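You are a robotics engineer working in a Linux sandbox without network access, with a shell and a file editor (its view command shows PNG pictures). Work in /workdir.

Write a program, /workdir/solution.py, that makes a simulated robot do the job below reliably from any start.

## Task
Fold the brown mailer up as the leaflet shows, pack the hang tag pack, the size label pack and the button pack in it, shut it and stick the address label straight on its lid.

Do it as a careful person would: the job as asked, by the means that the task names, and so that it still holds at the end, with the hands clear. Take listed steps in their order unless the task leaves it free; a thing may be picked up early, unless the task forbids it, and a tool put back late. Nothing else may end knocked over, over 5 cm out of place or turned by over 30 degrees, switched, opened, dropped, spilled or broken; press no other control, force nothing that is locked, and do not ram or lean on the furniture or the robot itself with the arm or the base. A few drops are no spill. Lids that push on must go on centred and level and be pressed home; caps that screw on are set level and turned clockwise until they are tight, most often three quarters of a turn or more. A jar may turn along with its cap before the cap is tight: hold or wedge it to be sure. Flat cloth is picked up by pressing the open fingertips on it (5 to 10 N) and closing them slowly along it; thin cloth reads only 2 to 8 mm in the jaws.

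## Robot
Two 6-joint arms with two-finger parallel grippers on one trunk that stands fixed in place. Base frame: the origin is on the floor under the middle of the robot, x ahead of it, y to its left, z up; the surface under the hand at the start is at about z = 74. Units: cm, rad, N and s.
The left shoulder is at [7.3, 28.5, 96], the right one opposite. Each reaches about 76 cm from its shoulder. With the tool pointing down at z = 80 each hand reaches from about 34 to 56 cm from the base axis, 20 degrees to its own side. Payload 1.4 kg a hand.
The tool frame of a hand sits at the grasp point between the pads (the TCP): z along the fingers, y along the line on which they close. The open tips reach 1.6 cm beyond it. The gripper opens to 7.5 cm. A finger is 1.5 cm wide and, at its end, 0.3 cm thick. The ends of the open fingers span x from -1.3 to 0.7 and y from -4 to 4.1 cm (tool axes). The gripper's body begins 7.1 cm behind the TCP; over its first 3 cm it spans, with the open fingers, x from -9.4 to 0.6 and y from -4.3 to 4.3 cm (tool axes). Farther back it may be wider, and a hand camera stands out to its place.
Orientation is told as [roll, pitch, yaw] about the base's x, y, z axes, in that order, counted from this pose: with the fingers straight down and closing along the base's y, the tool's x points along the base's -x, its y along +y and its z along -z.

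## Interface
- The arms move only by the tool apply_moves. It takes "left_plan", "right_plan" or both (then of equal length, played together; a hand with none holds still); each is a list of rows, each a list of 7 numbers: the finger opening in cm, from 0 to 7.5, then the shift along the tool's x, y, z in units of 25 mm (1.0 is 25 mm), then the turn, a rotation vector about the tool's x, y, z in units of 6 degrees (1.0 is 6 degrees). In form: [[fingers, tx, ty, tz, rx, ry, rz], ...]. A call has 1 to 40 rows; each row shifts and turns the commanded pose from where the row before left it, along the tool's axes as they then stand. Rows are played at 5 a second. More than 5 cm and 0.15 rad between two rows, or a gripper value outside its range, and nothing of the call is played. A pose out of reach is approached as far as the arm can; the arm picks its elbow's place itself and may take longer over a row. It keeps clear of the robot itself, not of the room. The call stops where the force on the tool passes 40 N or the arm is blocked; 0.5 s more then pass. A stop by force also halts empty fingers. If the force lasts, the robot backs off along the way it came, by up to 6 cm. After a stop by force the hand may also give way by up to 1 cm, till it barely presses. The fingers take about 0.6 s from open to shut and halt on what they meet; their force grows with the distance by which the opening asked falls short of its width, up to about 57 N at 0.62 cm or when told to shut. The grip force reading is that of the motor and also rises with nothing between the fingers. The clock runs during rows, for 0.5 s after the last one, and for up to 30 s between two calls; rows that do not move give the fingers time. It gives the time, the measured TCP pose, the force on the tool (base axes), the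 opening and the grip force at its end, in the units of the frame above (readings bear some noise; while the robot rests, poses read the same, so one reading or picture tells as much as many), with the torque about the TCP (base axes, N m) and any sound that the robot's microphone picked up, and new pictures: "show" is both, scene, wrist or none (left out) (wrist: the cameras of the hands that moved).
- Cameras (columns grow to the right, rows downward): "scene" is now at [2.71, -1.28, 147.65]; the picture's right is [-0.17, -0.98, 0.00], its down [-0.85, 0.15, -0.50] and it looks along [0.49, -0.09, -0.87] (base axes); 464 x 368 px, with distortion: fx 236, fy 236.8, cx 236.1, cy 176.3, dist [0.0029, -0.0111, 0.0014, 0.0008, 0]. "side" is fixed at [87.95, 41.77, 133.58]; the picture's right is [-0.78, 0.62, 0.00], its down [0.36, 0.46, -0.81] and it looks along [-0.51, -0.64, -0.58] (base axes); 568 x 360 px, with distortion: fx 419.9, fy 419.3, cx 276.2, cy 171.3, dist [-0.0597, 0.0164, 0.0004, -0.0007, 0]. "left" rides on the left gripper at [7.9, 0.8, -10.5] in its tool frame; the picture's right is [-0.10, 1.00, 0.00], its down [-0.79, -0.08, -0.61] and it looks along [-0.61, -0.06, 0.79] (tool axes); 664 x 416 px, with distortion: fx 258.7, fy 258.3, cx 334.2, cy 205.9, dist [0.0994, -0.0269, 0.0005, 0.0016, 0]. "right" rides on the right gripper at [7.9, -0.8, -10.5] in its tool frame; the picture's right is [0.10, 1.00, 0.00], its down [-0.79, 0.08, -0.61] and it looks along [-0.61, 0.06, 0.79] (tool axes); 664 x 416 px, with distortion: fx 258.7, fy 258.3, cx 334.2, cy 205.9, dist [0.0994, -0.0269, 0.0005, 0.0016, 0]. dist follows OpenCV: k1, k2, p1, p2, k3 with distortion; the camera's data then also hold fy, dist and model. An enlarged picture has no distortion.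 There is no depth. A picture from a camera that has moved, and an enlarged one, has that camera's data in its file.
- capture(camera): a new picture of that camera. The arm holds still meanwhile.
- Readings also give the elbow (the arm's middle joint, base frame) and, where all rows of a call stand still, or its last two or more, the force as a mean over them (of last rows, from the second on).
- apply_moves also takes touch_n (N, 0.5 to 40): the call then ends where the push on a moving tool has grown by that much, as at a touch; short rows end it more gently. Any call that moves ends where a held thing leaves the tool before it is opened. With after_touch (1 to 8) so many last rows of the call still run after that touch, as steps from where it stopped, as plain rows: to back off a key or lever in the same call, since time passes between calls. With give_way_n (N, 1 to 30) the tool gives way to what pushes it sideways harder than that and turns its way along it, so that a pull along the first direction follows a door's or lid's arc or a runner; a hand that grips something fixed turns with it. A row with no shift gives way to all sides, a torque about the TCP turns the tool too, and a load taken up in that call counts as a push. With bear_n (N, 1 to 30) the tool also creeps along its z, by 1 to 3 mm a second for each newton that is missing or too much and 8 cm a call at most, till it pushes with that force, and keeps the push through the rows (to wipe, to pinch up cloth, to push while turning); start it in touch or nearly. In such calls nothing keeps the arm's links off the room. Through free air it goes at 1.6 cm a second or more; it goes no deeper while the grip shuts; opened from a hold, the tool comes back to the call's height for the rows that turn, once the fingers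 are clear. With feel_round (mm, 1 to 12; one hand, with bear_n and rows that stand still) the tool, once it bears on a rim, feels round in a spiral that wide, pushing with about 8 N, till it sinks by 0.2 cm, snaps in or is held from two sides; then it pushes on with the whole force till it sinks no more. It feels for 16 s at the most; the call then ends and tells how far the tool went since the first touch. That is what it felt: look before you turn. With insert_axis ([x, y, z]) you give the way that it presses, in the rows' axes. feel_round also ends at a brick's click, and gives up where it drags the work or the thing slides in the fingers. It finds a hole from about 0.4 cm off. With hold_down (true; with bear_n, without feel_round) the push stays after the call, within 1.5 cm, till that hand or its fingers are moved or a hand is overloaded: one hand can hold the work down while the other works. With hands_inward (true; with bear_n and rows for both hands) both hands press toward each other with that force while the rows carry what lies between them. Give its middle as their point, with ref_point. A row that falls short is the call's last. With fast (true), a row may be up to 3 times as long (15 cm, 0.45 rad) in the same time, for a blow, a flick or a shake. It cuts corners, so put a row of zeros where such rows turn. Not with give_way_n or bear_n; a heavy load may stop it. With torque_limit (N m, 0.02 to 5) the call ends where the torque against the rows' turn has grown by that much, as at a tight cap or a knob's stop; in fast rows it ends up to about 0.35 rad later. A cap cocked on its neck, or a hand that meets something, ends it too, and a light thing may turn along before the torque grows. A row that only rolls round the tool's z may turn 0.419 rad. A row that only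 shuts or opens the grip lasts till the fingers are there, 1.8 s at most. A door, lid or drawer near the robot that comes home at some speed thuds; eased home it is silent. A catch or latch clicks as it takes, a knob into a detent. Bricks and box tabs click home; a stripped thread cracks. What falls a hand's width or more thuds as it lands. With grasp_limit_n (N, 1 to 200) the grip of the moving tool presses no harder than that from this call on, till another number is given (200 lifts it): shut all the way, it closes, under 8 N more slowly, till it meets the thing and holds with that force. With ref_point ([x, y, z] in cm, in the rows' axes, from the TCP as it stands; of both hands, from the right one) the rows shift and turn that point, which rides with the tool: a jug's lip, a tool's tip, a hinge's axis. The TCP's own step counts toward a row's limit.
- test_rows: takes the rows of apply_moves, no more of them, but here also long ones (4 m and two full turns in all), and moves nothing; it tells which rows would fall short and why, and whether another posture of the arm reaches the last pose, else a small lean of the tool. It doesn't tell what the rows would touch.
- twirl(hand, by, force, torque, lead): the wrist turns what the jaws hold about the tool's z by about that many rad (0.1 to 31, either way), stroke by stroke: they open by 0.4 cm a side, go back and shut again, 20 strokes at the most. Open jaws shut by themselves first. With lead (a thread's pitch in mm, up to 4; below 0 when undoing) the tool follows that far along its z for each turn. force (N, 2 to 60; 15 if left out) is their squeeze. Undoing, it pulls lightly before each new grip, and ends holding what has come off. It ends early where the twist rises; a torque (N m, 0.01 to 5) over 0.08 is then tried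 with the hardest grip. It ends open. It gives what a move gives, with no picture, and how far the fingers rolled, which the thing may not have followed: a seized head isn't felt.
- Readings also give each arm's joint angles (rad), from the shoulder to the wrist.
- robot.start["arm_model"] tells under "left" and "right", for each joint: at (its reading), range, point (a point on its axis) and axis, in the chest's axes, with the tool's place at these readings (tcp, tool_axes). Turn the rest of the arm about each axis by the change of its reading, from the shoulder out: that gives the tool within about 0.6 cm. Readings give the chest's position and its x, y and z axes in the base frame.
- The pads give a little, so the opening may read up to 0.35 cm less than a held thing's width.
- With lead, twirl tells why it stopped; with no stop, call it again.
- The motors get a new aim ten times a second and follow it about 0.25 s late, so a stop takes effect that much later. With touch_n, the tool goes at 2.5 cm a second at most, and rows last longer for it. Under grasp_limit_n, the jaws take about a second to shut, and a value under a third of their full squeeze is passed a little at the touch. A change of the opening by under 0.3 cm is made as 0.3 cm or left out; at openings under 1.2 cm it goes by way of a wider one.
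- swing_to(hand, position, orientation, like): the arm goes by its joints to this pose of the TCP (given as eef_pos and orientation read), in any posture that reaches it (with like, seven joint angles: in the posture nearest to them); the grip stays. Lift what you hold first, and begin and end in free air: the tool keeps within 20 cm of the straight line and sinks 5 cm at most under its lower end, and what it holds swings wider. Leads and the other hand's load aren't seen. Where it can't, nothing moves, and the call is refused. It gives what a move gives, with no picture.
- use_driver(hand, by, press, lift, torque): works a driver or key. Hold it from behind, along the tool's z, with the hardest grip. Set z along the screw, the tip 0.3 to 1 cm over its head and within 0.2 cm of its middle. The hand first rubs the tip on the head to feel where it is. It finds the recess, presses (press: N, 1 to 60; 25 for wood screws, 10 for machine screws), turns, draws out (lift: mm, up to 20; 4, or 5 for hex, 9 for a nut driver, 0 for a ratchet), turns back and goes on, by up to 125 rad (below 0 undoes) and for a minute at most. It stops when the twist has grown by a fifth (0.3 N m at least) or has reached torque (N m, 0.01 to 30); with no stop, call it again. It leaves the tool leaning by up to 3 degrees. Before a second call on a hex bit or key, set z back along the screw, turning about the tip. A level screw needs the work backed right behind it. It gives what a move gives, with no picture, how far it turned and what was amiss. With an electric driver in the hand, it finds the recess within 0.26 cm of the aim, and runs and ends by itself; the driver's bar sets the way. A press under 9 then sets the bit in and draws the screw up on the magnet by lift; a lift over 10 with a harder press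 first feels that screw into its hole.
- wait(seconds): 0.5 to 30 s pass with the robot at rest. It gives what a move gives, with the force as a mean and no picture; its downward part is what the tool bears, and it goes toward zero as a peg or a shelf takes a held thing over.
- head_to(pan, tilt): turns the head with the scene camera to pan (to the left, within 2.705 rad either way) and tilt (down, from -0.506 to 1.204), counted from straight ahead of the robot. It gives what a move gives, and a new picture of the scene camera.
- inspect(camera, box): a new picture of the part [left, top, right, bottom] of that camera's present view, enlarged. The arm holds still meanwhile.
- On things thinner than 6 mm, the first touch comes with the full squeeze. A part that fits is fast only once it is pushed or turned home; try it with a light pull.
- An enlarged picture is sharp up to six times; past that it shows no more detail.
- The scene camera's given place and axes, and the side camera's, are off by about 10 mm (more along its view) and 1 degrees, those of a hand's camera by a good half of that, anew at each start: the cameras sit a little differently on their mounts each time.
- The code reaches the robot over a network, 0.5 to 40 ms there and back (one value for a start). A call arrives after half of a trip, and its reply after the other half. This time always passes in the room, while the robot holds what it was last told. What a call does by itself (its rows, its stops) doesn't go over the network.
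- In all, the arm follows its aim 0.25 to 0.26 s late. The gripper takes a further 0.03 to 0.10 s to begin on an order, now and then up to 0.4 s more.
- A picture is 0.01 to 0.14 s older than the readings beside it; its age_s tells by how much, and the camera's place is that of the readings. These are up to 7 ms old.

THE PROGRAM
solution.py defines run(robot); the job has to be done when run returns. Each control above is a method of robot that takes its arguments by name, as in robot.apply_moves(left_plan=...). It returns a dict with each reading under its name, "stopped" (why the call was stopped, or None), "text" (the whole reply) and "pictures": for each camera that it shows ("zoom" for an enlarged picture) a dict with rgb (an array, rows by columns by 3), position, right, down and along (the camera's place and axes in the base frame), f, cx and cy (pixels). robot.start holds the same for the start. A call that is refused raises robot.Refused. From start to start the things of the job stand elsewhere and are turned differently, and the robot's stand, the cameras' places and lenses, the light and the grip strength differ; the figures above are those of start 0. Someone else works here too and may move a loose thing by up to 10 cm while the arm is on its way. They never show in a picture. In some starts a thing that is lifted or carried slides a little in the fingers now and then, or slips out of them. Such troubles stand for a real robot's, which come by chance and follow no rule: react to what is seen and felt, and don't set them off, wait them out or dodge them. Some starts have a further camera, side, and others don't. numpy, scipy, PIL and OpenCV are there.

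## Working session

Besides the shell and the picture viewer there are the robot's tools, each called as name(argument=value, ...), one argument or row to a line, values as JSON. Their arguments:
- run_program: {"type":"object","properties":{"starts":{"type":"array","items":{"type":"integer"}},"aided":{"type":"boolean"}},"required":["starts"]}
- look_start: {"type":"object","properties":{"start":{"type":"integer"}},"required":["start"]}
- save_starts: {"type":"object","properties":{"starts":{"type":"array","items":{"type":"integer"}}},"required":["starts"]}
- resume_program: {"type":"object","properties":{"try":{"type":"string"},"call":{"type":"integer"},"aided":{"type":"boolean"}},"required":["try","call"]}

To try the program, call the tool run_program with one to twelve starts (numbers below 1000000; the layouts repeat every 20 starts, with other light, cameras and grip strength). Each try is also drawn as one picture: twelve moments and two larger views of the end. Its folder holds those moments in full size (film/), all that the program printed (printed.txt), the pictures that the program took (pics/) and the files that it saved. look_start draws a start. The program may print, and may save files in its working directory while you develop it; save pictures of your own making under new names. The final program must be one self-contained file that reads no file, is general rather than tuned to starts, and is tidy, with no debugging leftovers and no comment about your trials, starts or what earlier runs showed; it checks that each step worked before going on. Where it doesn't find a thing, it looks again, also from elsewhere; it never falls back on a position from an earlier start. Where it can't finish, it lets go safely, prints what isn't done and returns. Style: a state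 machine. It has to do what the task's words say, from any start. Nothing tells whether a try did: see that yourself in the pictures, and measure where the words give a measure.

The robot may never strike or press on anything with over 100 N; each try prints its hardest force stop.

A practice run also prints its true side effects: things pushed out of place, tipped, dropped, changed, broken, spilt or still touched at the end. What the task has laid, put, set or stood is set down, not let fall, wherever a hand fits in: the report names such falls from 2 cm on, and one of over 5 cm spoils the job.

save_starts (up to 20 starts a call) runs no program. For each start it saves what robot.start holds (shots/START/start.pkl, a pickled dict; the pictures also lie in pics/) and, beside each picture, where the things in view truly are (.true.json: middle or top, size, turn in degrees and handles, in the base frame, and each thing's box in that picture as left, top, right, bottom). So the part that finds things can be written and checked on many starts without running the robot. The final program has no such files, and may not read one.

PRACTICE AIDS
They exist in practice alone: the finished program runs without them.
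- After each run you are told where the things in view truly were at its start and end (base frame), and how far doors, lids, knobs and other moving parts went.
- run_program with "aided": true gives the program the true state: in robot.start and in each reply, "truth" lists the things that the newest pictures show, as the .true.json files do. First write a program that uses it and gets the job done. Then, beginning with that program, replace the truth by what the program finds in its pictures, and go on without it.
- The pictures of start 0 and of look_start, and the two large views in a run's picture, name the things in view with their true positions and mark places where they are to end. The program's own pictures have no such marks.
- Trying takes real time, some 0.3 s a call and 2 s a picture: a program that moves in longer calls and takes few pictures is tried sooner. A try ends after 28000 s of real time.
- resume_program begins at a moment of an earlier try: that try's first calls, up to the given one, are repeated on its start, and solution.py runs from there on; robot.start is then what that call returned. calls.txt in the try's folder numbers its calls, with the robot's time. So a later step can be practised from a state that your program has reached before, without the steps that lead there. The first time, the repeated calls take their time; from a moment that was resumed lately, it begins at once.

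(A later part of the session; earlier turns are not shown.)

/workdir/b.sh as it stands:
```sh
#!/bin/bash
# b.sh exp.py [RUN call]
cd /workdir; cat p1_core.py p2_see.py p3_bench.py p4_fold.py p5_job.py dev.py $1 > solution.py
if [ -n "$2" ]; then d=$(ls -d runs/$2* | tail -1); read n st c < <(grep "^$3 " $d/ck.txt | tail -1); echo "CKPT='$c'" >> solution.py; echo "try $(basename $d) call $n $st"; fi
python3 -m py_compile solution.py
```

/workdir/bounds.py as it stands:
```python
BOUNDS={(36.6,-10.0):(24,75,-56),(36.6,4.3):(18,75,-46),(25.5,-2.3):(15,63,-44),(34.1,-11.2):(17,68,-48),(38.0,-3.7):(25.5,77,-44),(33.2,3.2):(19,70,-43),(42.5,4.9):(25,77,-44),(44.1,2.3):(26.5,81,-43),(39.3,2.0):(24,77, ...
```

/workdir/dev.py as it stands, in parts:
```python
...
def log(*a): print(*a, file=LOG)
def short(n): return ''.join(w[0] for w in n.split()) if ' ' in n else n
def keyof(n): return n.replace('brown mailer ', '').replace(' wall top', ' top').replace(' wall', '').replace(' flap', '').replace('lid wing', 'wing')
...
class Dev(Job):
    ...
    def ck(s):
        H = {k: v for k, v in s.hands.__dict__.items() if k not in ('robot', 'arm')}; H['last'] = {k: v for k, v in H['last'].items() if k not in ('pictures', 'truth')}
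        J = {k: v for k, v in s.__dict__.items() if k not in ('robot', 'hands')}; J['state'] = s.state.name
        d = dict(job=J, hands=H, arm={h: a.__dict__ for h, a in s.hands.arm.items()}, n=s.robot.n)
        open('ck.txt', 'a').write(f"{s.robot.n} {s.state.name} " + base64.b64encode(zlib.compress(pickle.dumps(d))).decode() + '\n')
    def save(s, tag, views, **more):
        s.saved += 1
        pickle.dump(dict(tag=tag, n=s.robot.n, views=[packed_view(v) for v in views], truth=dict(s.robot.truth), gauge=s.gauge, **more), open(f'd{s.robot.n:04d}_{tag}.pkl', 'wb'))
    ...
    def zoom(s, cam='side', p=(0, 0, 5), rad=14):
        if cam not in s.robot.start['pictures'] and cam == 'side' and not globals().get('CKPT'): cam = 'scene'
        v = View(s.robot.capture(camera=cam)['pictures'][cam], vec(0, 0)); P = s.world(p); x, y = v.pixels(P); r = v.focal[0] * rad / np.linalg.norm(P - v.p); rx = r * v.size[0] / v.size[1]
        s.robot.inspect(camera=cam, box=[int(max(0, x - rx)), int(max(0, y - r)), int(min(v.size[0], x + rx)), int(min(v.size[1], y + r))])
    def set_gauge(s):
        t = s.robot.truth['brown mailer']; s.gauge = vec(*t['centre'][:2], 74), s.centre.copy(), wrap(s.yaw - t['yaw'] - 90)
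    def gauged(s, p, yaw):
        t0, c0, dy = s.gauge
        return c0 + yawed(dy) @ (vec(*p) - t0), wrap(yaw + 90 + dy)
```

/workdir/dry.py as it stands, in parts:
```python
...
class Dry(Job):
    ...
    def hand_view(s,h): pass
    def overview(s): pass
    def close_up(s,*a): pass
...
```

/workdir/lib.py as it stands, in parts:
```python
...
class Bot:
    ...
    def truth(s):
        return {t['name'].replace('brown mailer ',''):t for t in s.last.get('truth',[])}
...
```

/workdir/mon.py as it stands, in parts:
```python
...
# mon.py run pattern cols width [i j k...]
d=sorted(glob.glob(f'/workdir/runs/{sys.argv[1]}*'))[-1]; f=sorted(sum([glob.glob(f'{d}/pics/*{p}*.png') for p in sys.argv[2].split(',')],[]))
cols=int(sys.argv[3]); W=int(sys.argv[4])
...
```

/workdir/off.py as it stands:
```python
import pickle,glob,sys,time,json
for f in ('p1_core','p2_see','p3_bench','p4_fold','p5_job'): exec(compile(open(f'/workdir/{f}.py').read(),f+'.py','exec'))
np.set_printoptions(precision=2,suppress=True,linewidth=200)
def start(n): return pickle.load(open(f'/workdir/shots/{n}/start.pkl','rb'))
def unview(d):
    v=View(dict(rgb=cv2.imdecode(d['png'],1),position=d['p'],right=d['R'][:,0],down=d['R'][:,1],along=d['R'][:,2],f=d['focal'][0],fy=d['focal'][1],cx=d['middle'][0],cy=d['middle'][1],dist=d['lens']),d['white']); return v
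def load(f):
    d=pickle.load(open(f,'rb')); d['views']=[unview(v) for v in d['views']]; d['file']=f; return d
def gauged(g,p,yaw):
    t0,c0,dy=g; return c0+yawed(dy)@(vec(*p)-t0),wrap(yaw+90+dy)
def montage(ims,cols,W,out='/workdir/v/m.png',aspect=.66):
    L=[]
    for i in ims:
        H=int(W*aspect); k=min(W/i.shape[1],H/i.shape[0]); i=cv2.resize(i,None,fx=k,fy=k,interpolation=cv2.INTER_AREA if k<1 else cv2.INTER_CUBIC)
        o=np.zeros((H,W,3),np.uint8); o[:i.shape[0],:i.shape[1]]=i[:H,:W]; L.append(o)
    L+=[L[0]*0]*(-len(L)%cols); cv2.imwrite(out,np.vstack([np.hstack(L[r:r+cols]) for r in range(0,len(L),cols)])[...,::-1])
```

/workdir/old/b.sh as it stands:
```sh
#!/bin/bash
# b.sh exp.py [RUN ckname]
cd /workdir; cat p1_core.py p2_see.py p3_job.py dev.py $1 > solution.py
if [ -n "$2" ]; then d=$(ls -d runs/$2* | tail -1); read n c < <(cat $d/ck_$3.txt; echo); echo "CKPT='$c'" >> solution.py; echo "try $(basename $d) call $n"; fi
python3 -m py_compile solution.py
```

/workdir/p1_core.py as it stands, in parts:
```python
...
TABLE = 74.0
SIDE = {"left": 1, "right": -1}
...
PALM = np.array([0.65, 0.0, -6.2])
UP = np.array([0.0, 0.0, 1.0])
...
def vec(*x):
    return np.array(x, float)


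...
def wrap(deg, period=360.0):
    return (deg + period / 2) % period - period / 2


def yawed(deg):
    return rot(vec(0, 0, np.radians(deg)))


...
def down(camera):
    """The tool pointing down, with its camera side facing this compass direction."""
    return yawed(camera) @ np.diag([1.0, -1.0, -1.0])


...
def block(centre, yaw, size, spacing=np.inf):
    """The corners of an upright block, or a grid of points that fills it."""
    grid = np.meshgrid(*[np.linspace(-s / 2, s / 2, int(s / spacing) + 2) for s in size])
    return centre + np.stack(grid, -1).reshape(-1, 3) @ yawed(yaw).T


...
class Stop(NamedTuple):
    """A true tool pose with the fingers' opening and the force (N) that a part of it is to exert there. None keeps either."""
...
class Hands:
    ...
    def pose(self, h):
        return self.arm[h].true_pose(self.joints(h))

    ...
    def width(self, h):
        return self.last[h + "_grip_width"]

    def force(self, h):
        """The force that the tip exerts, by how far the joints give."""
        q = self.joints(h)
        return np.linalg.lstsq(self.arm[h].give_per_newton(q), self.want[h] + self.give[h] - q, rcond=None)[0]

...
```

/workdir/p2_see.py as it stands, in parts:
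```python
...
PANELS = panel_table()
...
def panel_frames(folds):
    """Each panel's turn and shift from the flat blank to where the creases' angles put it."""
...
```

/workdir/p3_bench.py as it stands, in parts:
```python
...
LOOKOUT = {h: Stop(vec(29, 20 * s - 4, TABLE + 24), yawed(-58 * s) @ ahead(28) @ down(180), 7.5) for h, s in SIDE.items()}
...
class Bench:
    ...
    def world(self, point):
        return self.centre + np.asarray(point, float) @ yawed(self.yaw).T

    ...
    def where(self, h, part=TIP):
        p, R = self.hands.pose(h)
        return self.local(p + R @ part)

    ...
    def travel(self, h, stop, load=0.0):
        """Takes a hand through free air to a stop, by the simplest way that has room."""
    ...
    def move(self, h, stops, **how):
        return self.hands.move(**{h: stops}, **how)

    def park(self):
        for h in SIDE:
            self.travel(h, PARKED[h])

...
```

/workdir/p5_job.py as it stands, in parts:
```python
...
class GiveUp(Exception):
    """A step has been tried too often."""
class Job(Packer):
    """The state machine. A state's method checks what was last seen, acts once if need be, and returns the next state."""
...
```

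```bash
cd /workdir; cat bounds.py > aid.py; cat >> aid.py <<'E'
def fmt(folds, keys=None): return ' '.join(f"{short(k)}={v:.0f}" for k, v in folds.items() if (abs(v) > 1.5 if keys is None else k in keys))
def logged(cls, names):
    for n in names:
        def w(s, *a, _f=getattr(cls, n), _n=n, **k):
            log(f'- {s.robot.n} {_n}', *[x for x in a if isinstance(x, (str, int, float))]); return _f(s, *a, **k)
        setattr(cls, n, w)
def stepped(cls):
    for st in list(State)[:-1]:
        def w(s, _f=getattr(cls, 'do_' + st.name.lower())):
            s.ck(); return _f(s)
        setattr(cls, 'do_' + st.name.lower(), w)
class Logged(Dev): pass
logged(Logged, 'fold_back_ear raise_front crease_inner_wall set_front fold_front_ear crease_outer_wall hold_back_up roll_wall crease_wings flatten_wings crease_tuck shut_lid slide_blank carry_box take_pack shift_pack draw_pack_in pack take_label stick_label rub_label recover pinch_wall'.split())
stepped(Logged)
def true_state(s):
    T = s.robot.truth; t = T.get('brown mailer')
    folds = {keyof(k): v['now'] for k, v in T.items() if 'now' in v and keyof(k) in PANELS}
    if t: c, y = s.gauged(t['centre'], t['yaw']); return vec(*c[:2], TABLE), y, folds, t['tilt']
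    return None, None, folds, None
class Aided(Logged):
    def find_bounds(s):
        s.save('over', [s.overview()], centre=s.centre, yaw=s.yaw); s.set_gauge(); s.robot.inspect(camera='scene', box=[150, 20, 330, 140])
        f, l, w = BOUNDS[min(BOUNDS, key=lambda k: np.linalg.norm(s.gauge[0][:2] - k))]; d = s.gauge[1] - s.gauge[0]
        s.table_front, s.wall, s.leaflet = f, w, np.linspace((l, -25, 0), (l, 25, 0), 40); log('gauge', s.gauge, 'bounds', f, l, w)
    def calibrate_hand(s, h):
        r = Job.calibrate_hand(s, h); log('cal', h, '%.2f' % r, np.degrees(s.hands.arm[h].errors[:6]).round(1)); return r
    def true_pack(s, n):
        t = s.robot.truth.get(n); return t and s.gauged(t['centre'], t['yaw'] - 90)
    def true_label(s):
        t = s.robot.truth.get('address label'); return t and s.gauged(t['centre'], t['yaw'])
    def find_packs(s, names):
        s.park(); s.robot.truth.clear(); o = s.overview(); first = not getattr(s, 'had_packs', 0); s.had_packs = 1
        if any(n not in s.robot.truth for n in names):
            s.travel('right', Stop(vec(27, -28, TABLE + 24), down(180), 7.5)); s.save('hsearch', [s.hand_view('right')])
        for n in names:
            s.packs.pop(n, None); p = s.true_pack(n); log('   pack', n, p)
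            if p:
                s.packs[n] = p
                if first: s.save('pack', [s.close_up(o, block(*p, (14, 14, 2)))], name=n)
    def find_label(s):
        s.park(); o = s.overview(); s.label = s.true_label(); log('   label', s.label)
        s.save('label', [s.close_up(o, block(*s.label, (14, 14, 2))), o])
    def look(s, *changed):
        s.robot.truth.clear(); before = s.centre, s.yaw, dict(s.folds)
        for h in SIDE: s.travel(h, LOOKOUT[h])
        frames = panel_frames(s.folds)
        points = [s.world(frames[name][0] @ vec(u, v, 0) + frames[name][1]) for name, (*_, outline) in PANELS.items() for u, v in outline]
        views = [s.close_up(s.overview(), points, 10)] + [s.hand_view(h) for h in SIDE]
        c, y, folds, tilt = true_state(s)
        if c is None or any(k not in folds for k in changed if k in PANELS and k != 'base'):
            try: s.robot.capture(camera='side'); c, y, folds, tilt = true_state(s)
            except s.robot.Refused: pass
        s.save('look', views, centre=before[0], yaw=before[1], folds=before[2], changed=changed, packs=dict(s.packs), packed=list(s.packed), label=s.label, state=s.state.name)
        if c is not None: s.centre, s.yaw = c, y
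        s.folds.update(folds)
        log(f'  LOOK {s.robot.n} t={s.robot.t:.0f}', c if c is None else c[:2].round(1), '%.0f' % s.yaw, f'TILT {tilt}' if tilt else '', '| pred', fmt(before[2], changed[:4]), '|', fmt(folds), '| hidden', ' '.join(short(k) for k in PANELS if k not in folds and k != 'base'))
def aided_run(robot, cls=None):
    s = (cls or Aided)(robot); G = globals()
    def fit_pack(view, n, c, y): s.save('hpack', [view], name=n, guess=(c, y)); return s.true_pack(n)
    def fit_label(view, c, y): s.save('hlabel', [view], guess=(c, y)); return s.true_label()
    def fit_hanging_label(view, expected, axes): s.save('hang', [view], expected=expected, axes=axes); log('   hang', expected, s.true_label()); return 0, 0, 0
    G.update(fit_pack=fit_pack, fit_label=fit_label, fit_hanging_label=fit_hanging_label, print=lambda *a: log('PRINT', *a))
    try: s.run()
    except Exception: log(traceback.format_exc())
    t = s.robot.truth.get('address label'); m = s.robot.truth.get('brown mailer')
    if t and m: log('label in box frame', (vec(*t['centre']) - vec(*m['centre'][:2], 74)) @ yawed(m['yaw'] + 90), wrap(t['yaw'] - m['yaw']), t['tilt'])
    log('END', s.state.name, s.robot.n, s.robot.t)
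E
cat > x.py <<'E'
def run(robot): aided_run(robot)
E
sed -i 's/dev.py \$1/dev.py aid.py $1/' b.sh; ./b.sh x.py
```

```text
(no output)
```

run_program(
  starts=[9,12],
  aided=true,
)

```text
start 9: the program crashed; ended at 7 s after 8 calls; force stops 0; side effects: none; picture: runs/092_start9/film.png
truly, at the start (base frame, cm): brown mailer middle [39.2, 0.7, 74.1], turned -84.0 degrees; hang tag pack middle [48.7, -31.8, 74.8], turned 155.0 degrees; brown mailer inside top [39.6, 0.7, 74.3], turned -84.0 degrees; size label pack middle [55.3, -17.5, 74.8], turned -117.0 degrees; button pack middle [30.2, -20.9, 74.8], turned -93.0 degrees; address label middle [50.1, 25.4, 81.5], turned -56.0 degrees; brown mailer left front ear middle [29.4, 10.7, 74.1], turned to -0.0 degrees (shut 90.0, open 0.0); brown mailer left outer wall middle [37.9, 12.6, 74.1], turned to -0.0 degrees (shut 90.0, open 0.0); brown mailer left wall top middle [37.5, 16.1, 74.1], turned to 0.0 degrees (shut 90.0, open 0.0); brown mailer right inner wall middle [41.2, -18.1, 74.1], turned to 0.0 degrees (shut 90.0, open 0.0); brown mailer front wall middle [30.4, -0.2, 74.1], turned to 0.0 degrees (shut 90.0, open 0.0); brown mailer left inner wall middle [37.1, 19.5, 74.1], turned to 0.0 degrees (shut 90.0, open 0.0); brown mailer right front ear middle [31.7, -11.2, 74.1], turned to -0.0 degrees (shut 90.0, open 0.0); brown mailer right wall top middle [40.8, -14.7, 74.1], turned to 0.0 degrees (shut 90.0, open 0.0); brown mailer right outer wall middle [40.4, -11.2, 74.1], turned to -0.0 degrees (shut 90.0, open 0.0); brown mailer left back ear middle [46.6, 12.5, 74.1], turned to 0.0 degrees (shut 90.0, open 0.0)
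truly, at the end (base frame, cm): brown mailer middle [39.2, 0.7, 74.1], turned -84.0 degrees; hang tag pack middle [48.7, -31.8, 74.8], turned 155.0 degrees; brown mailer inside top [39.6, 0.7, 74.3], turned -84.0 degrees; size label pack middle [55.3, -17.5, 74.8], turned -117.0 degrees; button pack middle [30.2, -20.9, 74.8], turned -93.0 degrees; address label middle [50.1, 25.4, 81.5], turned -56.0 degrees; brown mailer left inner wall middle [37.1, 19.5, 74.1], turned to 0.0 degrees (shut 90.0, open 0.0); brown mailer left wall top middle [37.5, 16.1, 74.1], turned to 0.0 degrees (shut 90.0, open 0.0); brown mailer right inner wall middle [41.2, -18.1, 74.1], turned to 0.0 degrees (shut 90.0, open 0.0); brown mailer right front ear middle [31.7, -11.2, 74.1], turned to -0.0 degrees (shut 90.0, open 0.0); brown mailer left front ear middle [29.4, 10.7, 74.1], turned to -0.0 degrees (shut 90.0, open 0.0); yellow t-shirt middle [36.0, 52.3, 76.6], its own corners (two of the hem, then the upper outer ends) [[41.6, 56.8, 76.0], [41.3, 53.6, 74.5], [35.7, 55.1, 74.5], [41.4, 41.9, 74.5]], the middle of its top edge [32.6, 50.7, 74.8], 23% lying open; brown mailer left outer wall middle [37.9, 12.6, 74.1], turned to -0.0 degrees (shut 90.0, open 0.0); brown mailer right wall top middle [40.8, -14.7, 74.1], turned to 0.0 degrees (shut 90.0, open 0.0); brown mailer right outer wall middle [40.4, -11.2, 74.1], turned to -0.0 degrees (shut 90.0, open 0.0); label feeder middle [53.6, 27.8, 77.7], turned -56.0 degrees
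truly, parts that move: brown mailer left front ear turns from 90 (shut) to 0 (open) degrees: -0 at the start, -0 to -0 on the way, -0 at the end; brown mailer left outer wall turns from 90 (shut) to 0 (open) degrees: -0 at the start, -0 to -0 on the way, -0 at the end; brown mailer left wall top turns from 90 (shut) to 0 (open) degrees: 0 at the start, 0 to 0 on the way, 0 at the end; brown mailer right inner wall turns from 90 (shut) to 0 (open) degrees: 0 at the start, 0 to 0 on the way, 0 at the end; brown mailer front wall turns from 90 (shut) to 0 (open) degrees: 0 at the start, 0 to 0 on the way, 0 at the end; brown mailer left inner wall turns from 90 (shut) to 0 (open) degrees: 0 at the start, 0 to 0 on the way, 0 at the end; brown mailer right front ear turns from 90 (shut) to 0 (open) degrees: -0 at the start, -0 to -0 on the way, -0 at the end; brown mailer right wall top turns from 90 (shut) to 0 (open) degrees: 0 at the start, 0 to 0 on the way, 0 at the end
Traceback (most recent call last):
  File "solution.py", line 1817, in aided_run
    try: s.run()
         ~~~~~^^
  File "solution.py", line 1500, in run
    self.state = getattr(self, "do_" + self.state.name.lower())()
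                 ~~~~~~~~~~~~~~~~~~~~~~~~~~~~~~~~~~~~~~~~~~~~~~^^
  File "solution.py", line 1764, in w
    s.ck(); return _f(s)
                   ~~^^^
  File "solution.py", line 1559, in do_survey
    self.find_bounds()
    ~~~~~~~~~~~~~~~~^^
  File "solution.py", line 1778, in find_bounds
    s.table_front, s.wall, s.leaflet = f, w, np.linspace((l, -25, 0), (l, 25, 0), 40); log('gauge', s.gauge, 'bounds', f, l, w)
                                                                                       ~~~^^^^^^^^^^^^^^^^^^^^^^^^^^^^^^^^^^^^^
  File "solution.py", line 1710, in log
    def log(*a): print(*a, file=LOG)
                 ~~~~~^^^^^^^^^^^^^^
TypeError: aided_run.<locals>.<lambda>() got an unexpected keyword argument 'file'

During handling of the above exception, another exception occurred:

Traceback (most recent call last):
  File "solution.py", line 1822, in run
    def run(robot): aided_run(robot)
                    ~~~~~~~~~^^^^^^^
  File "solution.py", line 1818, in aided_run
    except Exception: log(traceback.format_exc())
                      ~~~^^^^^^^^^^^^^^^^^^^^^^^^
  File "solution.py", line 1710, in log
    def log(*a): print(*a, file=LOG)
                 ~~~~~^^^^^^^^^^^^^^
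TypeError: aided_run.<locals>.<lambda>() got an unexpected keyword argument 'file'

start 12: the program crashed; ended at 7 s after 8 calls; force stops 0; side effects: none; picture: runs/092_start12/film.png
truly, at the start (base frame, cm): brown mailer middle [43.3, 2.2, 74.1], turned -95.0 degrees; hang tag pack middle [50.1, -26.4, 74.8], turned -69.0 degrees; brown mailer inside top [43.7, 2.2, 74.3], turned -95.0 degrees; size label pack middle [59.8, -18.9, 74.8], turned 42.0 degrees; button pack middle [30.1, -30.5, 74.8], turned -67.0 degrees; address label middle [50.5, 25.9, 81.5], turned -54.0 degrees; yellow t-shirt middle [36.0, 52.3, 76.6], its own corners (two of the hem, then the upper outer ends) [[41.6, 56.8, 76.0], [41.3, 53.6, 74.5], [35.7, 55.1, 74.5], [41.4, 41.9, 74.5]], the middle of its top edge [32.6, 50.7, 74.8], 23% lying open; brown mailer right inner wall middle [41.8, -16.7, 74.1], turned to 0.0 degrees (shut 90.0, open 0.0); brown mailer right wall top middle [42.0, -13.2, 74.1], turned to 0.0 degrees (shut 90.0, open 0.0); brown mailer right front ear middle [33.8, -8.1, 74.1], turned to -0.0 degrees (shut 90.0, open 0.0); brown mailer right outer wall middle [42.3, -9.8, 74.1], turned to -0.0 degrees (shut 90.0, open 0.0); shirt tray middle [47.0, 51.5, 76.0], turned -90.0 degrees; brown mailer right back ear middle [51.0, -9.5, 74.1], turned to 0.0 degrees (shut 90.0, open 0.0); brown mailer front wall middle [34.5, 2.9, 74.1], turned to 0.0 degrees (shut 90.0, open 0.0); label feeder middle [54.0, 28.5, 77.7], turned -54.0 degrees; brown mailer left inner wall middle [44.8, 21.1, 74.1], turned to 0.0 degrees (shut 90.0, open 0.0)
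truly, at the end (base frame, cm): brown mailer middle [43.3, 2.2, 74.1], turned -95.0 degrees; hang tag pack middle [50.1, -26.4, 74.8], turned -69.0 degrees; brown mailer inside top [43.7, 2.2, 74.3], turned -95.0 degrees; size label pack middle [59.8, -18.9, 74.8], turned 42.0 degrees; button pack middle [30.1, -30.5, 74.8], turned -67.0 degrees; address label middle [50.5, 25.9, 81.5], turned -54.0 degrees; brown mailer left front ear middle [35.5, 13.9, 74.1], turned to -0.0 degrees (shut 90.0, open 0.0); yellow t-shirt middle [36.0, 52.3, 76.6], its own corners (two of the hem, then the upper outer ends) [[41.6, 56.8, 76.0], [41.3, 53.6, 74.5], [35.7, 55.1, 74.5], [41.4, 41.9, 74.5]], the middle of its top edge [32.6, 50.7, 74.8], 23% lying open; brown mailer left inner wall middle [44.8, 21.1, 74.1], turned to 0.0 degrees (shut 90.0, open 0.0); brown mailer right inner wall middle [41.8, -16.7, 74.1], turned to 0.0 degrees (shut 90.0, open 0.0); brown mailer left wall top middle [44.5, 17.6, 74.1], turned to 0.0 degrees (shut 90.0, open 0.0); brown mailer right wall top middle [42.0, -13.2, 74.1], turned to 0.0 degrees (shut 90.0, open 0.0); brown mailer right front ear middle [33.8, -8.1, 74.1], turned to -0.0 degrees (shut 90.0, open 0.0); brown mailer left outer wall middle [44.3, 14.2, 74.1], turned to -0.0 degrees (shut 90.0, open 0.0); label feeder middle [54.0, 28.5, 77.7], turned -54.0 degrees; brown mailer right outer wall middle [42.3, -9.8, 74.1], turned to -0.0 degrees (shut 90.0, open 0.0)
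truly, parts that move: brown mailer right inner wall turns from 90 (shut) to 0 (open) degrees: 0 at the start, 0 to 0 on the way, 0 at the end; brown mailer right wall top turns from 90 (shut) to 0 (open) degrees: 0 at the start, 0 to 0 on the way, 0 at the end; brown mailer right front ear turns from 90 (shut) to 0 (open) degrees: -0 at the start, -0 to -0 on the way, -0 at the end; brown mailer right outer wall turns from 90 (shut) to 0 (open) degrees: -0 at the start, -0 to -0 on the way, -0 at the end; brown mailer right back ear turns from 90 (shut) to 0 (open) degrees: 0 at the start, 0 to 0 on the way, 0 at the end; brown mailer front wall turns from 90 (shut) to 0 (open) degrees: 0 at the start, 0 to 0 on the way, 0 at the end; brown mailer left inner wall turns from 90 (shut) to 0 (open) degrees: 0 at the start, 0 to 0 on the way, 0 at the end; brown mailer left front ear turns from 90 (shut) to 0 (open) degrees: -0 at the start, -0 to -0 on the way, -0 at the end
Traceback (most recent call last):
  File "solution.py", line 1817, in aided_run
    try: s.run()
         ~~~~~^^
  File "solution.py", line 1500, in run
    self.state = getattr(self, "do_" + self.state.name.lower())()
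                 ~~~~~~~~~~~~~~~~~~~~~~~~~~~~~~~~~~~~~~~~~~~~~~^^
  File "solution.py", line 1764, in w
    s.ck(); return _f(s)
                   ~~^^^
  File "solution.py", line 1559, in do_survey
    self.find_bounds()
    ~~~~~~~~~~~~~~~~^^
  File "solution.py", line 1778, in find_bounds
    s.table_front, s.wall, s.leaflet = f, w, np.linspace((l, -25, 0), (l, 25, 0), 40); log('gauge', s.gauge, 'bounds', f, l, w)
                                                                                       ~~~^^^^^^^^^^^^^^^^^^^^^^^^^^^^^^^^^^^^^
  File "solution.py", line 1710, in log
    def log(*a): print(*a, file=LOG)
                 ~~~~~^^^^^^^^^^^^^^
TypeError: aided_run.<locals>.<lambda>() got an unexpected keyword argument 'file'

During handling of the above exception, another exception occurred:

Traceback (most recent call last):
  File "solution.py", line 1822, in run
    def run(robot): aided_run(robot)
                    ~~~~~~~~~^^^^^^^
  File "solution.py", line 1818, in aided_run
    except Exception: log(traceback.format_exc())
                      ~~~^^^^^^^^^^^^^^^^^^^^^^^^
  File "solution.py", line 1710, in log
    def log(*a): print(*a, file=LOG)
                 ~~~~~^^^^^^^^^^^^^^
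TypeError: aided_run.<locals>.<lambda>() got an unexpected keyword argument 'file'
```

```bash
cd /workdir; sed -i "s/^def log(\*a): print(\*a, file=LOG)/def log(*a): LOG.write(' '.join(map(str, a)) + '\\\\n')/" dev.py; grep -n "def log" dev.py; ./b.sh x.py
```

```text
7:def log(*a): LOG.write(' '.join(map(str, a)) + '\n')
```

run_program(
  starts=[9,12],
  aided=true,
)

```text
start 9: the program ran to its end; ended at 1234 s after 861 calls; force stops 1, the hardest at 41 N; side effects: none; picture: runs/093_start9/film.png
truly, at the start (base frame, cm): brown mailer middle [39.2, 0.7, 74.1], turned -84.0 degrees; hang tag pack middle [48.7, -31.8, 74.8], turned 155.0 degrees; brown mailer inside top [39.6, 0.7, 74.3], turned -84.0 degrees; size label pack middle [55.3, -17.5, 74.8], turned -117.0 degrees; button pack middle [30.2, -20.9, 74.8], turned -93.0 degrees; address label middle [50.1, 25.4, 81.5], turned -56.0 degrees; brown mailer left front ear middle [29.4, 10.7, 74.1], turned to -0.0 degrees (shut 90.0, open 0.0); brown mailer left outer wall middle [37.9, 12.6, 74.1], turned to -0.0 degrees (shut 90.0, open 0.0); brown mailer left wall top middle [37.5, 16.1, 74.1], turned to 0.0 degrees (shut 90.0, open 0.0); brown mailer right inner wall middle [41.2, -18.1, 74.1], turned to 0.0 degrees (shut 90.0, open 0.0); brown mailer front wall middle [30.4, -0.2, 74.1], turned to 0.0 degrees (shut 90.0, open 0.0); brown mailer left inner wall middle [37.1, 19.5, 74.1], turned to 0.0 degrees (shut 90.0, open 0.0); brown mailer right front ear middle [31.7, -11.2, 74.1], turned to -0.0 degrees (shut 90.0, open 0.0); brown mailer right wall top middle [40.8, -14.7, 74.1], turned to 0.0 degrees (shut 90.0, open 0.0); brown mailer right outer wall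 middle [40.4, -11.2, 74.1], turned to -0.0 degrees (shut 90.0, open 0.0); brown mailer left back ear middle [46.6, 12.5, 74.1], turned to 0.0 degrees (shut 90.0, open 0.0)
truly, at the end (base frame, cm): brown mailer middle [34.8, -0.2, 74.1], turned -104.0 degrees; hang tag pack middle [51.1, -35.3, 74.8], turned 176.0 degrees; brown mailer inside top [35.2, -0.3, 74.3], turned -104.0 degrees; size label pack middle [25.4, -35.0, 74.8], turned -4.0 degrees; button pack middle [53.0, -28.4, 74.8], turned -91.0 degrees; address label middle [50.1, 25.4, 81.5], turned -56.0 degrees; brown mailer left inner wall middle [38.6, 14.8, 81.1], turned to 37.9 degrees (shut 90.0, open 0.0); brown mailer left front ear middle [33.6, 9.2, 77.4], turned to 83.5 degrees (shut 90.0, open 0.0); brown mailer right inner wall middle [32.0, -11.2, 81.1], turned to 75.8 degrees (shut 90.0, open 0.0); brown mailer left wall top middle [38.3, 13.6, 78.0], turned to -1.1 degrees (shut 90.0, open 0.0); brown mailer right wall top middle [31.5, -13.3, 78.8], turned to 19.6 degrees (shut 90.0, open 0.0); brown mailer left outer wall middle [37.6, 10.9, 76.0], turned to 35.3 degrees (shut 90.0, open 0.0); brown mailer front wall middle [29.0, 1.2, 77.3], turned to 84.2 degrees (shut 90.0, open 0.0); brown mailer right outer wall middle [32.1, -11.0, 76.3], turned to 43.7 degrees (shut 90.0, open 0.0); brown mailer left back ear middle [43.2, 6.7, 78.0], turned to 84.5 degrees (shut 90.0, open 0.0); brown mailer right front ear middle [29.3, -7.9, 77.4], turned to 83.5 degrees (shut 90.0, open 0.0)
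truly, parts that move: brown mailer left front ear turns from 90 (shut) to 0 (open) degrees: -0 at the start, -28 to 89.1 on the way, 83.5 at the end; brown mailer left outer wall turns from 90 (shut) to 0 (open) degrees: -0 at the start, -0.2 to 88.2 on the way, 35.3 at the end; brown mailer left wall top turns from 90 (shut) to 0 (open) degrees: 0 at the start, -1.5 to 10.5 on the way, -1.1 at the end; brown mailer right inner wall turns from 90 (shut) to 0 (open) degrees: 0 at the start, -0.2 to 135.7 on the way, 75.8 at the end; brown mailer front wall turns from 90 (shut) to 0 (open) degrees: 0 at the start, 0 to 147.3 on the way, 84.2 at the end; brown mailer left inner wall turns from 90 (shut) to 0 (open) degrees: 0 at the start, -0.1 to 97.5 on the way, 37.9 at the end; brown mailer right front ear turns from 90 (shut) to 0 (open) degrees: -0 at the start, -28 to 138.6 on the way, 83.5 at the end; brown mailer right wall top turns from 90 (shut) to 0 (open) degrees: 0 at the start, -1.6 to 70.1 on the way, 19.6 at the end

start 12: the program ran to its end; ended at 749 s after 534 calls; force stops 1, the hardest at 40 N; side effects: none; picture: runs/093_start12/film.png
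truly, at the start (base frame, cm): brown mailer middle [43.3, 2.2, 74.1], turned -95.0 degrees; hang tag pack middle [50.1, -26.4, 74.8], turned -69.0 degrees; brown mailer inside top [43.7, 2.2, 74.3], turned -95.0 degrees; size label pack middle [59.8, -18.9, 74.8], turned 42.0 degrees; button pack middle [30.1, -30.5, 74.8], turned -67.0 degrees; address label middle [50.5, 25.9, 81.5], turned -54.0 degrees; yellow t-shirt middle [36.0, 52.3, 76.6], its own corners (two of the hem, then the upper outer ends) [[41.6, 56.8, 76.0], [41.3, 53.6, 74.5], [35.7, 55.1, 74.5], [41.4, 41.9, 74.5]], the middle of its top edge [32.6, 50.7, 74.8], 23% lying open; brown mailer right inner wall middle [41.8, -16.7, 74.1], turned to 0.0 degrees (shut 90.0, open 0.0); brown mailer right wall top middle [42.0, -13.2, 74.1], turned to 0.0 degrees (shut 90.0, open 0.0); brown mailer right front ear middle [33.8, -8.1, 74.1], turned to -0.0 degrees (shut 90.0, open 0.0); brown mailer right outer wall middle [42.3, -9.8, 74.1], turned to -0.0 degrees (shut 90.0, open 0.0); shirt tray middle [47.0, 51.5, 76.0], turned -90.0 degrees; brown mailer right back ear middle [51.0, -9.5, 74.1], turned to 0.0 degrees (shut 90.0, open 0.0); brown mailer front wall middle [34.5, 2.9, 74.1], turned to 0.0 degrees (shut 90.0, open 0.0); label feeder middle [54.0, 28.5, 77.7], turned -54.0 degrees; brown mailer left inner wall middle [44.8, 21.1, 74.1], turned to 0.0 degrees (shut 90.0, open 0.0)
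truly, at the end (base frame, cm): brown mailer middle [37.8, -5.2, 74.2], turned -87.0 degrees; hang tag pack middle [38.0, -34.3, 74.8], turned -180.0 degrees; brown mailer inside top [38.2, -5.2, 74.3], turned -87.0 degrees; size label pack middle [53.7, -36.2, 74.8], turned 0.0 degrees; button pack middle [28.0, -34.3, 74.8], turned 180.0 degrees; address label middle [50.5, 25.9, 81.5], turned -54.0 degrees; brown mailer right front ear middle [31.9, -16.5, 77.1], turned to -9.0 degrees (shut 90.0, open 0.0); brown mailer left front ear middle [30.6, 5.4, 77.1], turned to -9.0 degrees (shut 90.0, open 0.0); brown mailer right inner wall middle [38.9, -23.9, 75.2], turned to 19.0 degrees (shut 90.0, open 0.0); brown mailer left inner wall middle [36.7, 13.7, 74.2], turned to -0.1 degrees (shut 90.0, open 0.0); brown mailer left wall top middle [36.9, 10.3, 74.2], turned to 0.7 degrees (shut 90.0, open 0.0); brown mailer right wall top middle [38.7, -20.6, 74.1], turned to -0.0 degrees (shut 90.0, open 0.0); brown mailer right outer wall middle [38.5, -17.2, 74.2], turned to -0.0 degrees (shut 90.0, open 0.0); brown mailer left outer wall middle [37.1, 6.8, 74.2], turned to -0.0 degrees (shut 90.0, open 0.0); brown mailer front wall middle [31.7, -5.6, 77.2], turned to 80.5 degrees (shut 90.0, open 0.0); brown mailer left back ear middle [45.9, 4.0, 76.6], turned to 84.9 degrees (shut 90.0, open 0.0)
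truly, parts that move: brown mailer right inner wall turns from 90 (shut) to 0 (open) degrees: 0 at the start, -0.1 to 45.2 on the way, 19 at the end; brown mailer right wall top turns from 90 (shut) to 0 (open) degrees: 0 at the start, -0.1 to 10.4 on the way, -0 at the end; brown mailer right front ear turns from 90 (shut) to 0 (open) degrees: -0 at the start, -24.2 to -0 on the way, -9 at the end; brown mailer right outer wall turns from 90 (shut) to 0 (open) degrees: -0 at the start, -0.2 to 0.5 on the way, -0 at the end; brown mailer right back ear turns from 90 (shut) to 0 (open) degrees: 0 at the start, 0 to 163.1 on the way, 82.2 at the end; brown mailer front wall turns from 90 (shut) to 0 (open) degrees: 0 at the start, 0 to 145.4 on the way, 80.5 at the end; brown mailer left inner wall turns from 90 (shut) to 0 (open) degrees: 0 at the start, -0.1 to 0 on the way, -0.1 at the end; brown mailer left front ear turns from 90 (shut) to 0 (open) degrees: -0 at the start, -24.2 to -0 on the way, -9 at the end
```

```bash
cd /workdir; cat > lg.py <<'E'
import sys,glob,re
# lg.py run [from to]  -> compact log
for d in sorted(glob.glob(f'/workdir/runs/{sys.argv[1]}*')):
    print('=====',d.split('/')[-1]); lo,hi=(int(sys.argv[2]),int(sys.argv[3])) if len(sys.argv)>3 else (0,1e9); last={}; n=0; cur=''
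    for l in open(d+'/log.txt'):
        l=re.sub(r'np\.float64|array','',l.rstrip()); l=re.sub(r' +',' ',l)
        m=re.match(r'(?:-| LOOK| STOP| SOUND) (\d+)',l); n=int(m[1]) if m else n
        if l.startswith(' LOOK'):
            a,b,c,h=l.split('|'); f=dict(x.split('=') for x in c.split()); ch=' '.join(f'{k}={v}' for k,v in f.items() if abs(int(v)-int(last.get(k,0)))>1 or k+'=' in b); last.update(f)
            hid=[k.split('=')[0] for k in b.split()[1:] if k.split('=')[0] in h.split()]
            l=re.sub(r' LOOK \d+ t=\d+','',a)+('('+b[6:].strip()+') ' if b[6:].strip() else '')+ch+(' hid '+' '.join(hid) if hid else '')
            if lo<=n<=hi: print(cur,'=>',l)
            cur=''; continue
        if not lo<=n<=hi or l.startswith((' pack','gauge',' label (')): continue
        if l.startswith('- '): cur+=l[1:]; continue
        if cur: print(cur); cur=''
        print(l[:230])
E
python3 lg.py 093
```

```text
===== 093_start12
cal right 0.97 [ 0.9 1. -0.8 -1.3 1.7 4.7]
cal left 0.99 [-1.1 0.8 -0.5 0.4 -2.2 -0.4]
 88 shift_pack size label pack 88 take_pack size label pack 222.60266320010834 20 102 shift_pack button pack 102 take_pack button pack -66.39733679989166 0 116 slide_blank =>  [36.7 -3.5] -0 
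 132 fold_back_ear right =>  [36.7 -3.7] -1 (rbe=14) 
 145 fold_back_ear right =>  [36.7 -3.8] -1 (rbe=14) rbe=21
 158 fold_back_ear right =>  [36.7 -4.1] -1 (rbe=27) rbe=38
 171 fold_back_ear right =>  [36.8 -4.3] -1 (rbe=82) rbe=70
 183 fold_back_ear right =>  [36.8 -4.4] -1 (rbe=91) rbe=83
 195 fold_back_ear left =>  [36.8 -4.3] -1 (lbe=15) lbe=6
 208 fold_back_ear left
 STOP 213 stopped in row 7 (right hand): the arm was blocked; the commanded pose is now the measured one
PRINT While folding the back ears: stopped in row 7 (right hand): the arm was blocked; the commanded pose is now the measured one
 213 recover
 STOP 214 stopped in row 1 (right hand): the held thing left the tool; the commanded pose is now the measured one
 =>  [36.8 -4.1] -1 (base=0 front=0 back=0 lid=0) lbe=26 hid front back lid
 229 fold_back_ear left
 STOP 234 stopped in row 7 (right hand): the arm was blocked (hand on something outside); the commanded pose is now the measured one
PRINT While folding the back ears: stopped in row 7 (right hand): the arm was blocked (hand on something outside); the commanded pose is now the measured one
 234 recover =>  [36. -7.2] -1 (base=0 front=0 back=0 lid=0)  hid back lid
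 251 slide_blank =>  [36. -4.2] 1 lbe=48
 267 fold_back_ear left =>  [36. -4.1] 1 (lbe=86) lbe=80
 279 fold_back_ear left =>  [36. -3.9] 1 (lbe=91) lbe=86
 291 raise_front =>  [36.1 -3.9] 1 (front=17)  hid front
 305 raise_front =>  [36.3 -3.9] 1 (front=28)  hid front
 319 raise_front =>  [36.7 -3.8] 2 (front=34)  hid front
 333 raise_front =>  [36.6 -3.8] 2 (front=77) front=64
 345 set_front =>  [36.7 -3.9] 2 (front=84) lfe=-8 rfe=-8 front=79
 361 set_front
 STOP 367 stopped in row 18 (left hand): the force on the tool passed its limit at 40 N (the readings are from after the stop); the commanded pose is now the measured one
PRINT While raising the front wall: stopped in row 18 (left hand): the force on the tool passed its limit at 40 N (the readings are from after the stop); the commanded pose is now the measured one
 367 recover =>  [43.1 -3.4] 13 (base=0 front=79 back=0 lid=0) front=82 hid back lid
 387 shift_pack hang tag pack 387 take_pack hang tag pack -109.39733679989166 0 401 slide_blank =>  [37.2 -4.3] 4 
 417 crease_inner_wall right =>  [37.3 -4.5] 4 (ri=12) 
 430 crease_inner_wall right =>  [37.3 -4.7] 4 (ri=12) 
 443 crease_inner_wall right =>  [37.3 -4.8] 4 (ri=12) 
 456 crease_inner_wall right =>  [37.3 -4.9] 4 (ri=12) 
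 469 crease_inner_wall right =>  [37.3 -5.1] 4 (ri=12) 
 482 crease_inner_wall right =>  [37.3 -5.1] 5 (ri=12) 
 495 crease_inner_wall right =>  [37.3 -5.1] 4 (ri=12) ri=11
 508 crease_inner_wall right =>  [37.3 -5.3] 5 (ri=18) ri=18
 521 crease_inner_wall right =>  [37.3 -5. ] 4 (ri=22) ri=19
PRINT Gave up creasing the right inner wall. Not done: creasing the inner walls; folding the front ears; creasing the outer walls; locking the side walls; packing the packs; folding the lid's wings; shutting the lid; sticking the 
label in box frame [14.31 30.39 7.5 ] 33.0 0
END INNER_WALLS 534 749.4
===== 093_start9
cal right 0.99 [ 0.5 1. -1.3 -4. -1. 0.5]
cal left 0.99 [-0.5 0.5 -1.1 5.9 1.3 -0.1]
 88 shift_pack size label pack 88 take_pack size label pack 81.83758018795439 0 102 shift_pack button pack 102 take_pack button pack -92.16241981204561 0 116 slide_blank =>  [36.6 -2.9] 3 
 132 slide_blank =>  [36.1 -3.8] 1 
 148 fold_back_ear right =>  [36.2 -4. ] 1 (rbe=14) 
 161 fold_back_ear right =>  [36.2 -4.2] 1 (rbe=14) 
 174 fold_back_ear right =>  [36.2 -4.3] 1 (rbe=15) rbe=23
 187 fold_back_ear right =>  [36.2 -4.5] 1 (rbe=28) rbe=37
 200 fold_back_ear right =>  [36.2 -4.7] 1 (rbe=80) rbe=70
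 212 fold_back_ear right =>  [36.2 -4.8] 1 (rbe=91) rbe=84
 224 fold_back_ear left
 STOP 229 stopped in row 7 (right hand): the arm was blocked; the commanded pose is now the measured one
PRINT While folding the back ears: stopped in row 7 (right hand): the arm was blocked; the commanded pose is now the measured one
 229 recover
 STOP 230 stopped in row 1 (right hand): the held thing left the tool; the commanded pose is now the measured one
 =>  [36.3 -4.7] 1 (base=0 front=0 back=0 lid=0) lbe=22 hid front back lid
 245 fold_back_ear left =>  [36.3 -4.7] 1 (lbe=28) lbe=41
 260 fold_back_ear left =>  [36.3 -4.5] 1 (lbe=83) lbe=76
 272 fold_back_ear left =>  [36.4 -4.3] 1 (lbe=91) lbe=84
 284 raise_front =>  [36.3 -4.2] 1 (front=17)  hid front
 298 raise_front =>  [36.5 -4.1] 2 (front=28)  hid front
 312 raise_front =>  [37. -4.1] 2 (front=34) front=36
 325 raise_front =>  [36.8 -4.1] 2 (front=77) front=65
 337 set_front =>  [36.9 -4.1] 2 (front=84) rfe=-9 lfe=-9 front=79
 353 set_front =>  [37.3 -4.3] 5 (front=84) rfe=-11 lfe=-11 front=84
 369 crease_inner_wall right =>  [37.3 -4.2] 5 (ri=12) ri=12
 382 crease_inner_wall right =>  [37.3 -4.2] 5 (ri=19) ri=14
 395 crease_inner_wall right =>  [37.3 -3.9] 5 (ri=20) ri=21
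 408 crease_inner_wall right =>  [37.3 -4. ] 5 (ri=25) ri=34
 421 crease_inner_wall right =>  [37.3 -4.2] 5 (ri=70) ri=65
 433 crease_inner_wall left =>  [37.2 -3.7] 5 (li=12) li=10
 446 crease_inner_wall left =>  [37.6 -7.1] 5 (li=18) li=12
 459 slide_blank =>  [36.3 -4. ] 2 
 475 crease_inner_wall left =>  [36.5 -6.4] 3 (li=19) li=17
 488 crease_inner_wall left =>  [37.1 -9.6] 4 (li=22) li=18
 501 shift_pack button pack 501 shift_pack hang tag pack 501 take_pack hang tag pack 173.83758018795436 0 517 shift_pack button pack 517 take_pack button pack -91.16241981204561 0 531 slide_blank =>  [36.2 -4.4] 1 
 547 crease_inner_wall left =>  [35.7 -3.6] 2 (li=22) li=26
 560 crease_inner_wall left =>  [37. -8.1] 3 (li=72) li=48
 573 slide_blank =>  [36.1 -4.1] 2 
 589 fold_front_ear right =>  [36.1 -4.1] 2 (rfe=86) rfe=84
 609 fold_front_ear left =>  [35.9 -4. ] 2 (lfe=86) lfe=84
 628 crease_outer_wall right =>  [35.9 -4.1] 2 (ro=42 ri=62) ri=50 ro=42
 648 crease_outer_wall left =>  [35.9 -4. ] 3 (lo=42 li=47) li=40 lo=41
 668 hold_back_up 683 roll_wall right
 STOP 688 stopped in row 6 (right hand): the held thing left the tool; the commanded pose is now the measured one
 STOP 690 stopped in row 6 (right hand): the held thing left the tool; the commanded pose is now the measured one
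 =>  [35.8 -3.5] -0 (back=86 ro=90 rt=85 ri=95) li=38 ri=69 rt=36 ro=50 lo=35 rbe=77 hid back
 724 hold_back_up 729 roll_wall right
 STOP 752 stopped in row 5 (right hand): the arm was blocked; the commanded pose is now the measured one
PRINT While locking the side walls: stopped in row 5 (right hand): the arm was blocked; the commanded pose is now the measured one
 752 recover =>  [35.5 -1.5] -6 (base=0 front=81 back=86 lid=0) ri=77 ro=54 front=81 hid back lid
 772 hold_back_up 777 roll_wall right
 STOP 784 stopped in row 2 (right hand): the force on the tool passed its limit at 41 N (the readings are from after the stop); the commanded pose is now the measured one
PRINT While locking the side walls: stopped in row 2 (right hand): the force on the tool passed its limit at 41 N (the readings are from after the stop); the commanded pose is now the measured one
 784 recover =>  [35.7 1.2] -12 (base=0 front=81 back=86 lid=0) rt=20 front=85 ro=42 hid back lid
 804 hold_back_up 809 roll_wall right
 STOP 835 stopped in row 8 (right hand): the arm was blocked; the commanded pose is now the measured one
PRINT While locking the side walls: stopped in row 8 (right hand): the arm was blocked; the commanded pose is now the measured one
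 835 recover
 STOP 843 stopped in row 3 (right hand): the arm was blocked (forearm on something outside); the commanded pose is now the measured one
PRINT While freeing the right hand: stopped in row 3 (right hand): the arm was blocked (forearm on something outside); the commanded pose is now the measured one
 =>  [35.7 1.1] -13 (base=0 front=85 back=86 lid=0) front=84 ro=44 hid back lid
PRINT Gave up locking the right wall. Not done: locking the side walls; packing the packs; folding the lid's wings; shutting the lid; sticking the label on
label in box frame [ 8.65 28.54 7.5 ] 48.0 0
END SIDE_WALLS 861 1233.8
```

```bash
cd /workdir
cat >> aid.py <<'E'
def tr(s, tag, keys, h=None, cams=('side', 'scene'), hs=()):
    """log the truth of some creases, taking as few pictures as needed"""
    s.robot.truth.clear()
    for c in ([h] if h else []) + list(cams):
        try: s.robot.capture(camera=c)
        except s.robot.Refused: continue
        c_, y, folds, tilt = true_state(s)
        if all(k in folds for k in keys): break
    log('  TR', s.robot.n, tag, ' '.join(f"{short(k)}={folds[k]:.1f}" if k in folds else short(k) + '=?' for k in keys), '' if c_ is None else f'box {c_[:2].round(1)} {y:.0f} {tilt}',
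        *[f"| {x[0]} g={s.hands.width(x):.2f} gf={s.hands.last[x + '_grasp_force']:.0f} tip={s.where(x).round(2)} f={(s.hands.force(x) @ yawed(s.yaw)).round(0)} read={(vec(*s.hands.last[x + '_contact_force']) @ yawed(s.yaw)).round(0)}" for x in hs or ([h] if h else [])])
    return folds
Dev.tr = tr
E
cat > x.py <<'E'
class X(Aided):
    def seat_tabs(s, h):
        hands = s.hands; K = [h + ' outer', h + ' top', h + ' inner']
        def press(force, g, limit):
            s.move(h, [Stop(*hands.pose(h), g, -force * UP, PALM)] * 3, options=dict(grasp_limit_n=limit))
            s.tr(f'F{force} g{g} lim{limit} clicks{hands.clicks}', K, h)
        s.ck(); s.tr('start', K + ['front', 'back', h + ' back ear', h + ' front ear'], h); s.zoom('side', (0, -8, 4), 9)
        hands.clicks = 0
        for x in ((12, 0, 4), (17, 0, 4), (21, 0, 4), (24, 0, 4), (24, 1.3, 200), (24, 0, 10), (24, 0, 25), (24, 1.3, 200), (10, 1.3, 200), (10, 0, 25), (20, 0, 25), (27, 0, 25), (27, 0, 4), (27, 1.3, 200), (31, 1.3, 200), (31, 0, 8)):
            press(*x)
            if x == (24, 0, 4): s.zoom('side', (0, -8, 4), 9); s.zoom('scene', (0, -8, 4), 9)
            if hands.clicks >= 2: break
        raise GiveUp('x')
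    def free_hands(s): pass
def run(robot): aided_run(robot, X)
E
./b.sh x.py 093_start9 668
```

```text
try 093_start9 call 668 SIDE_WALLS
```

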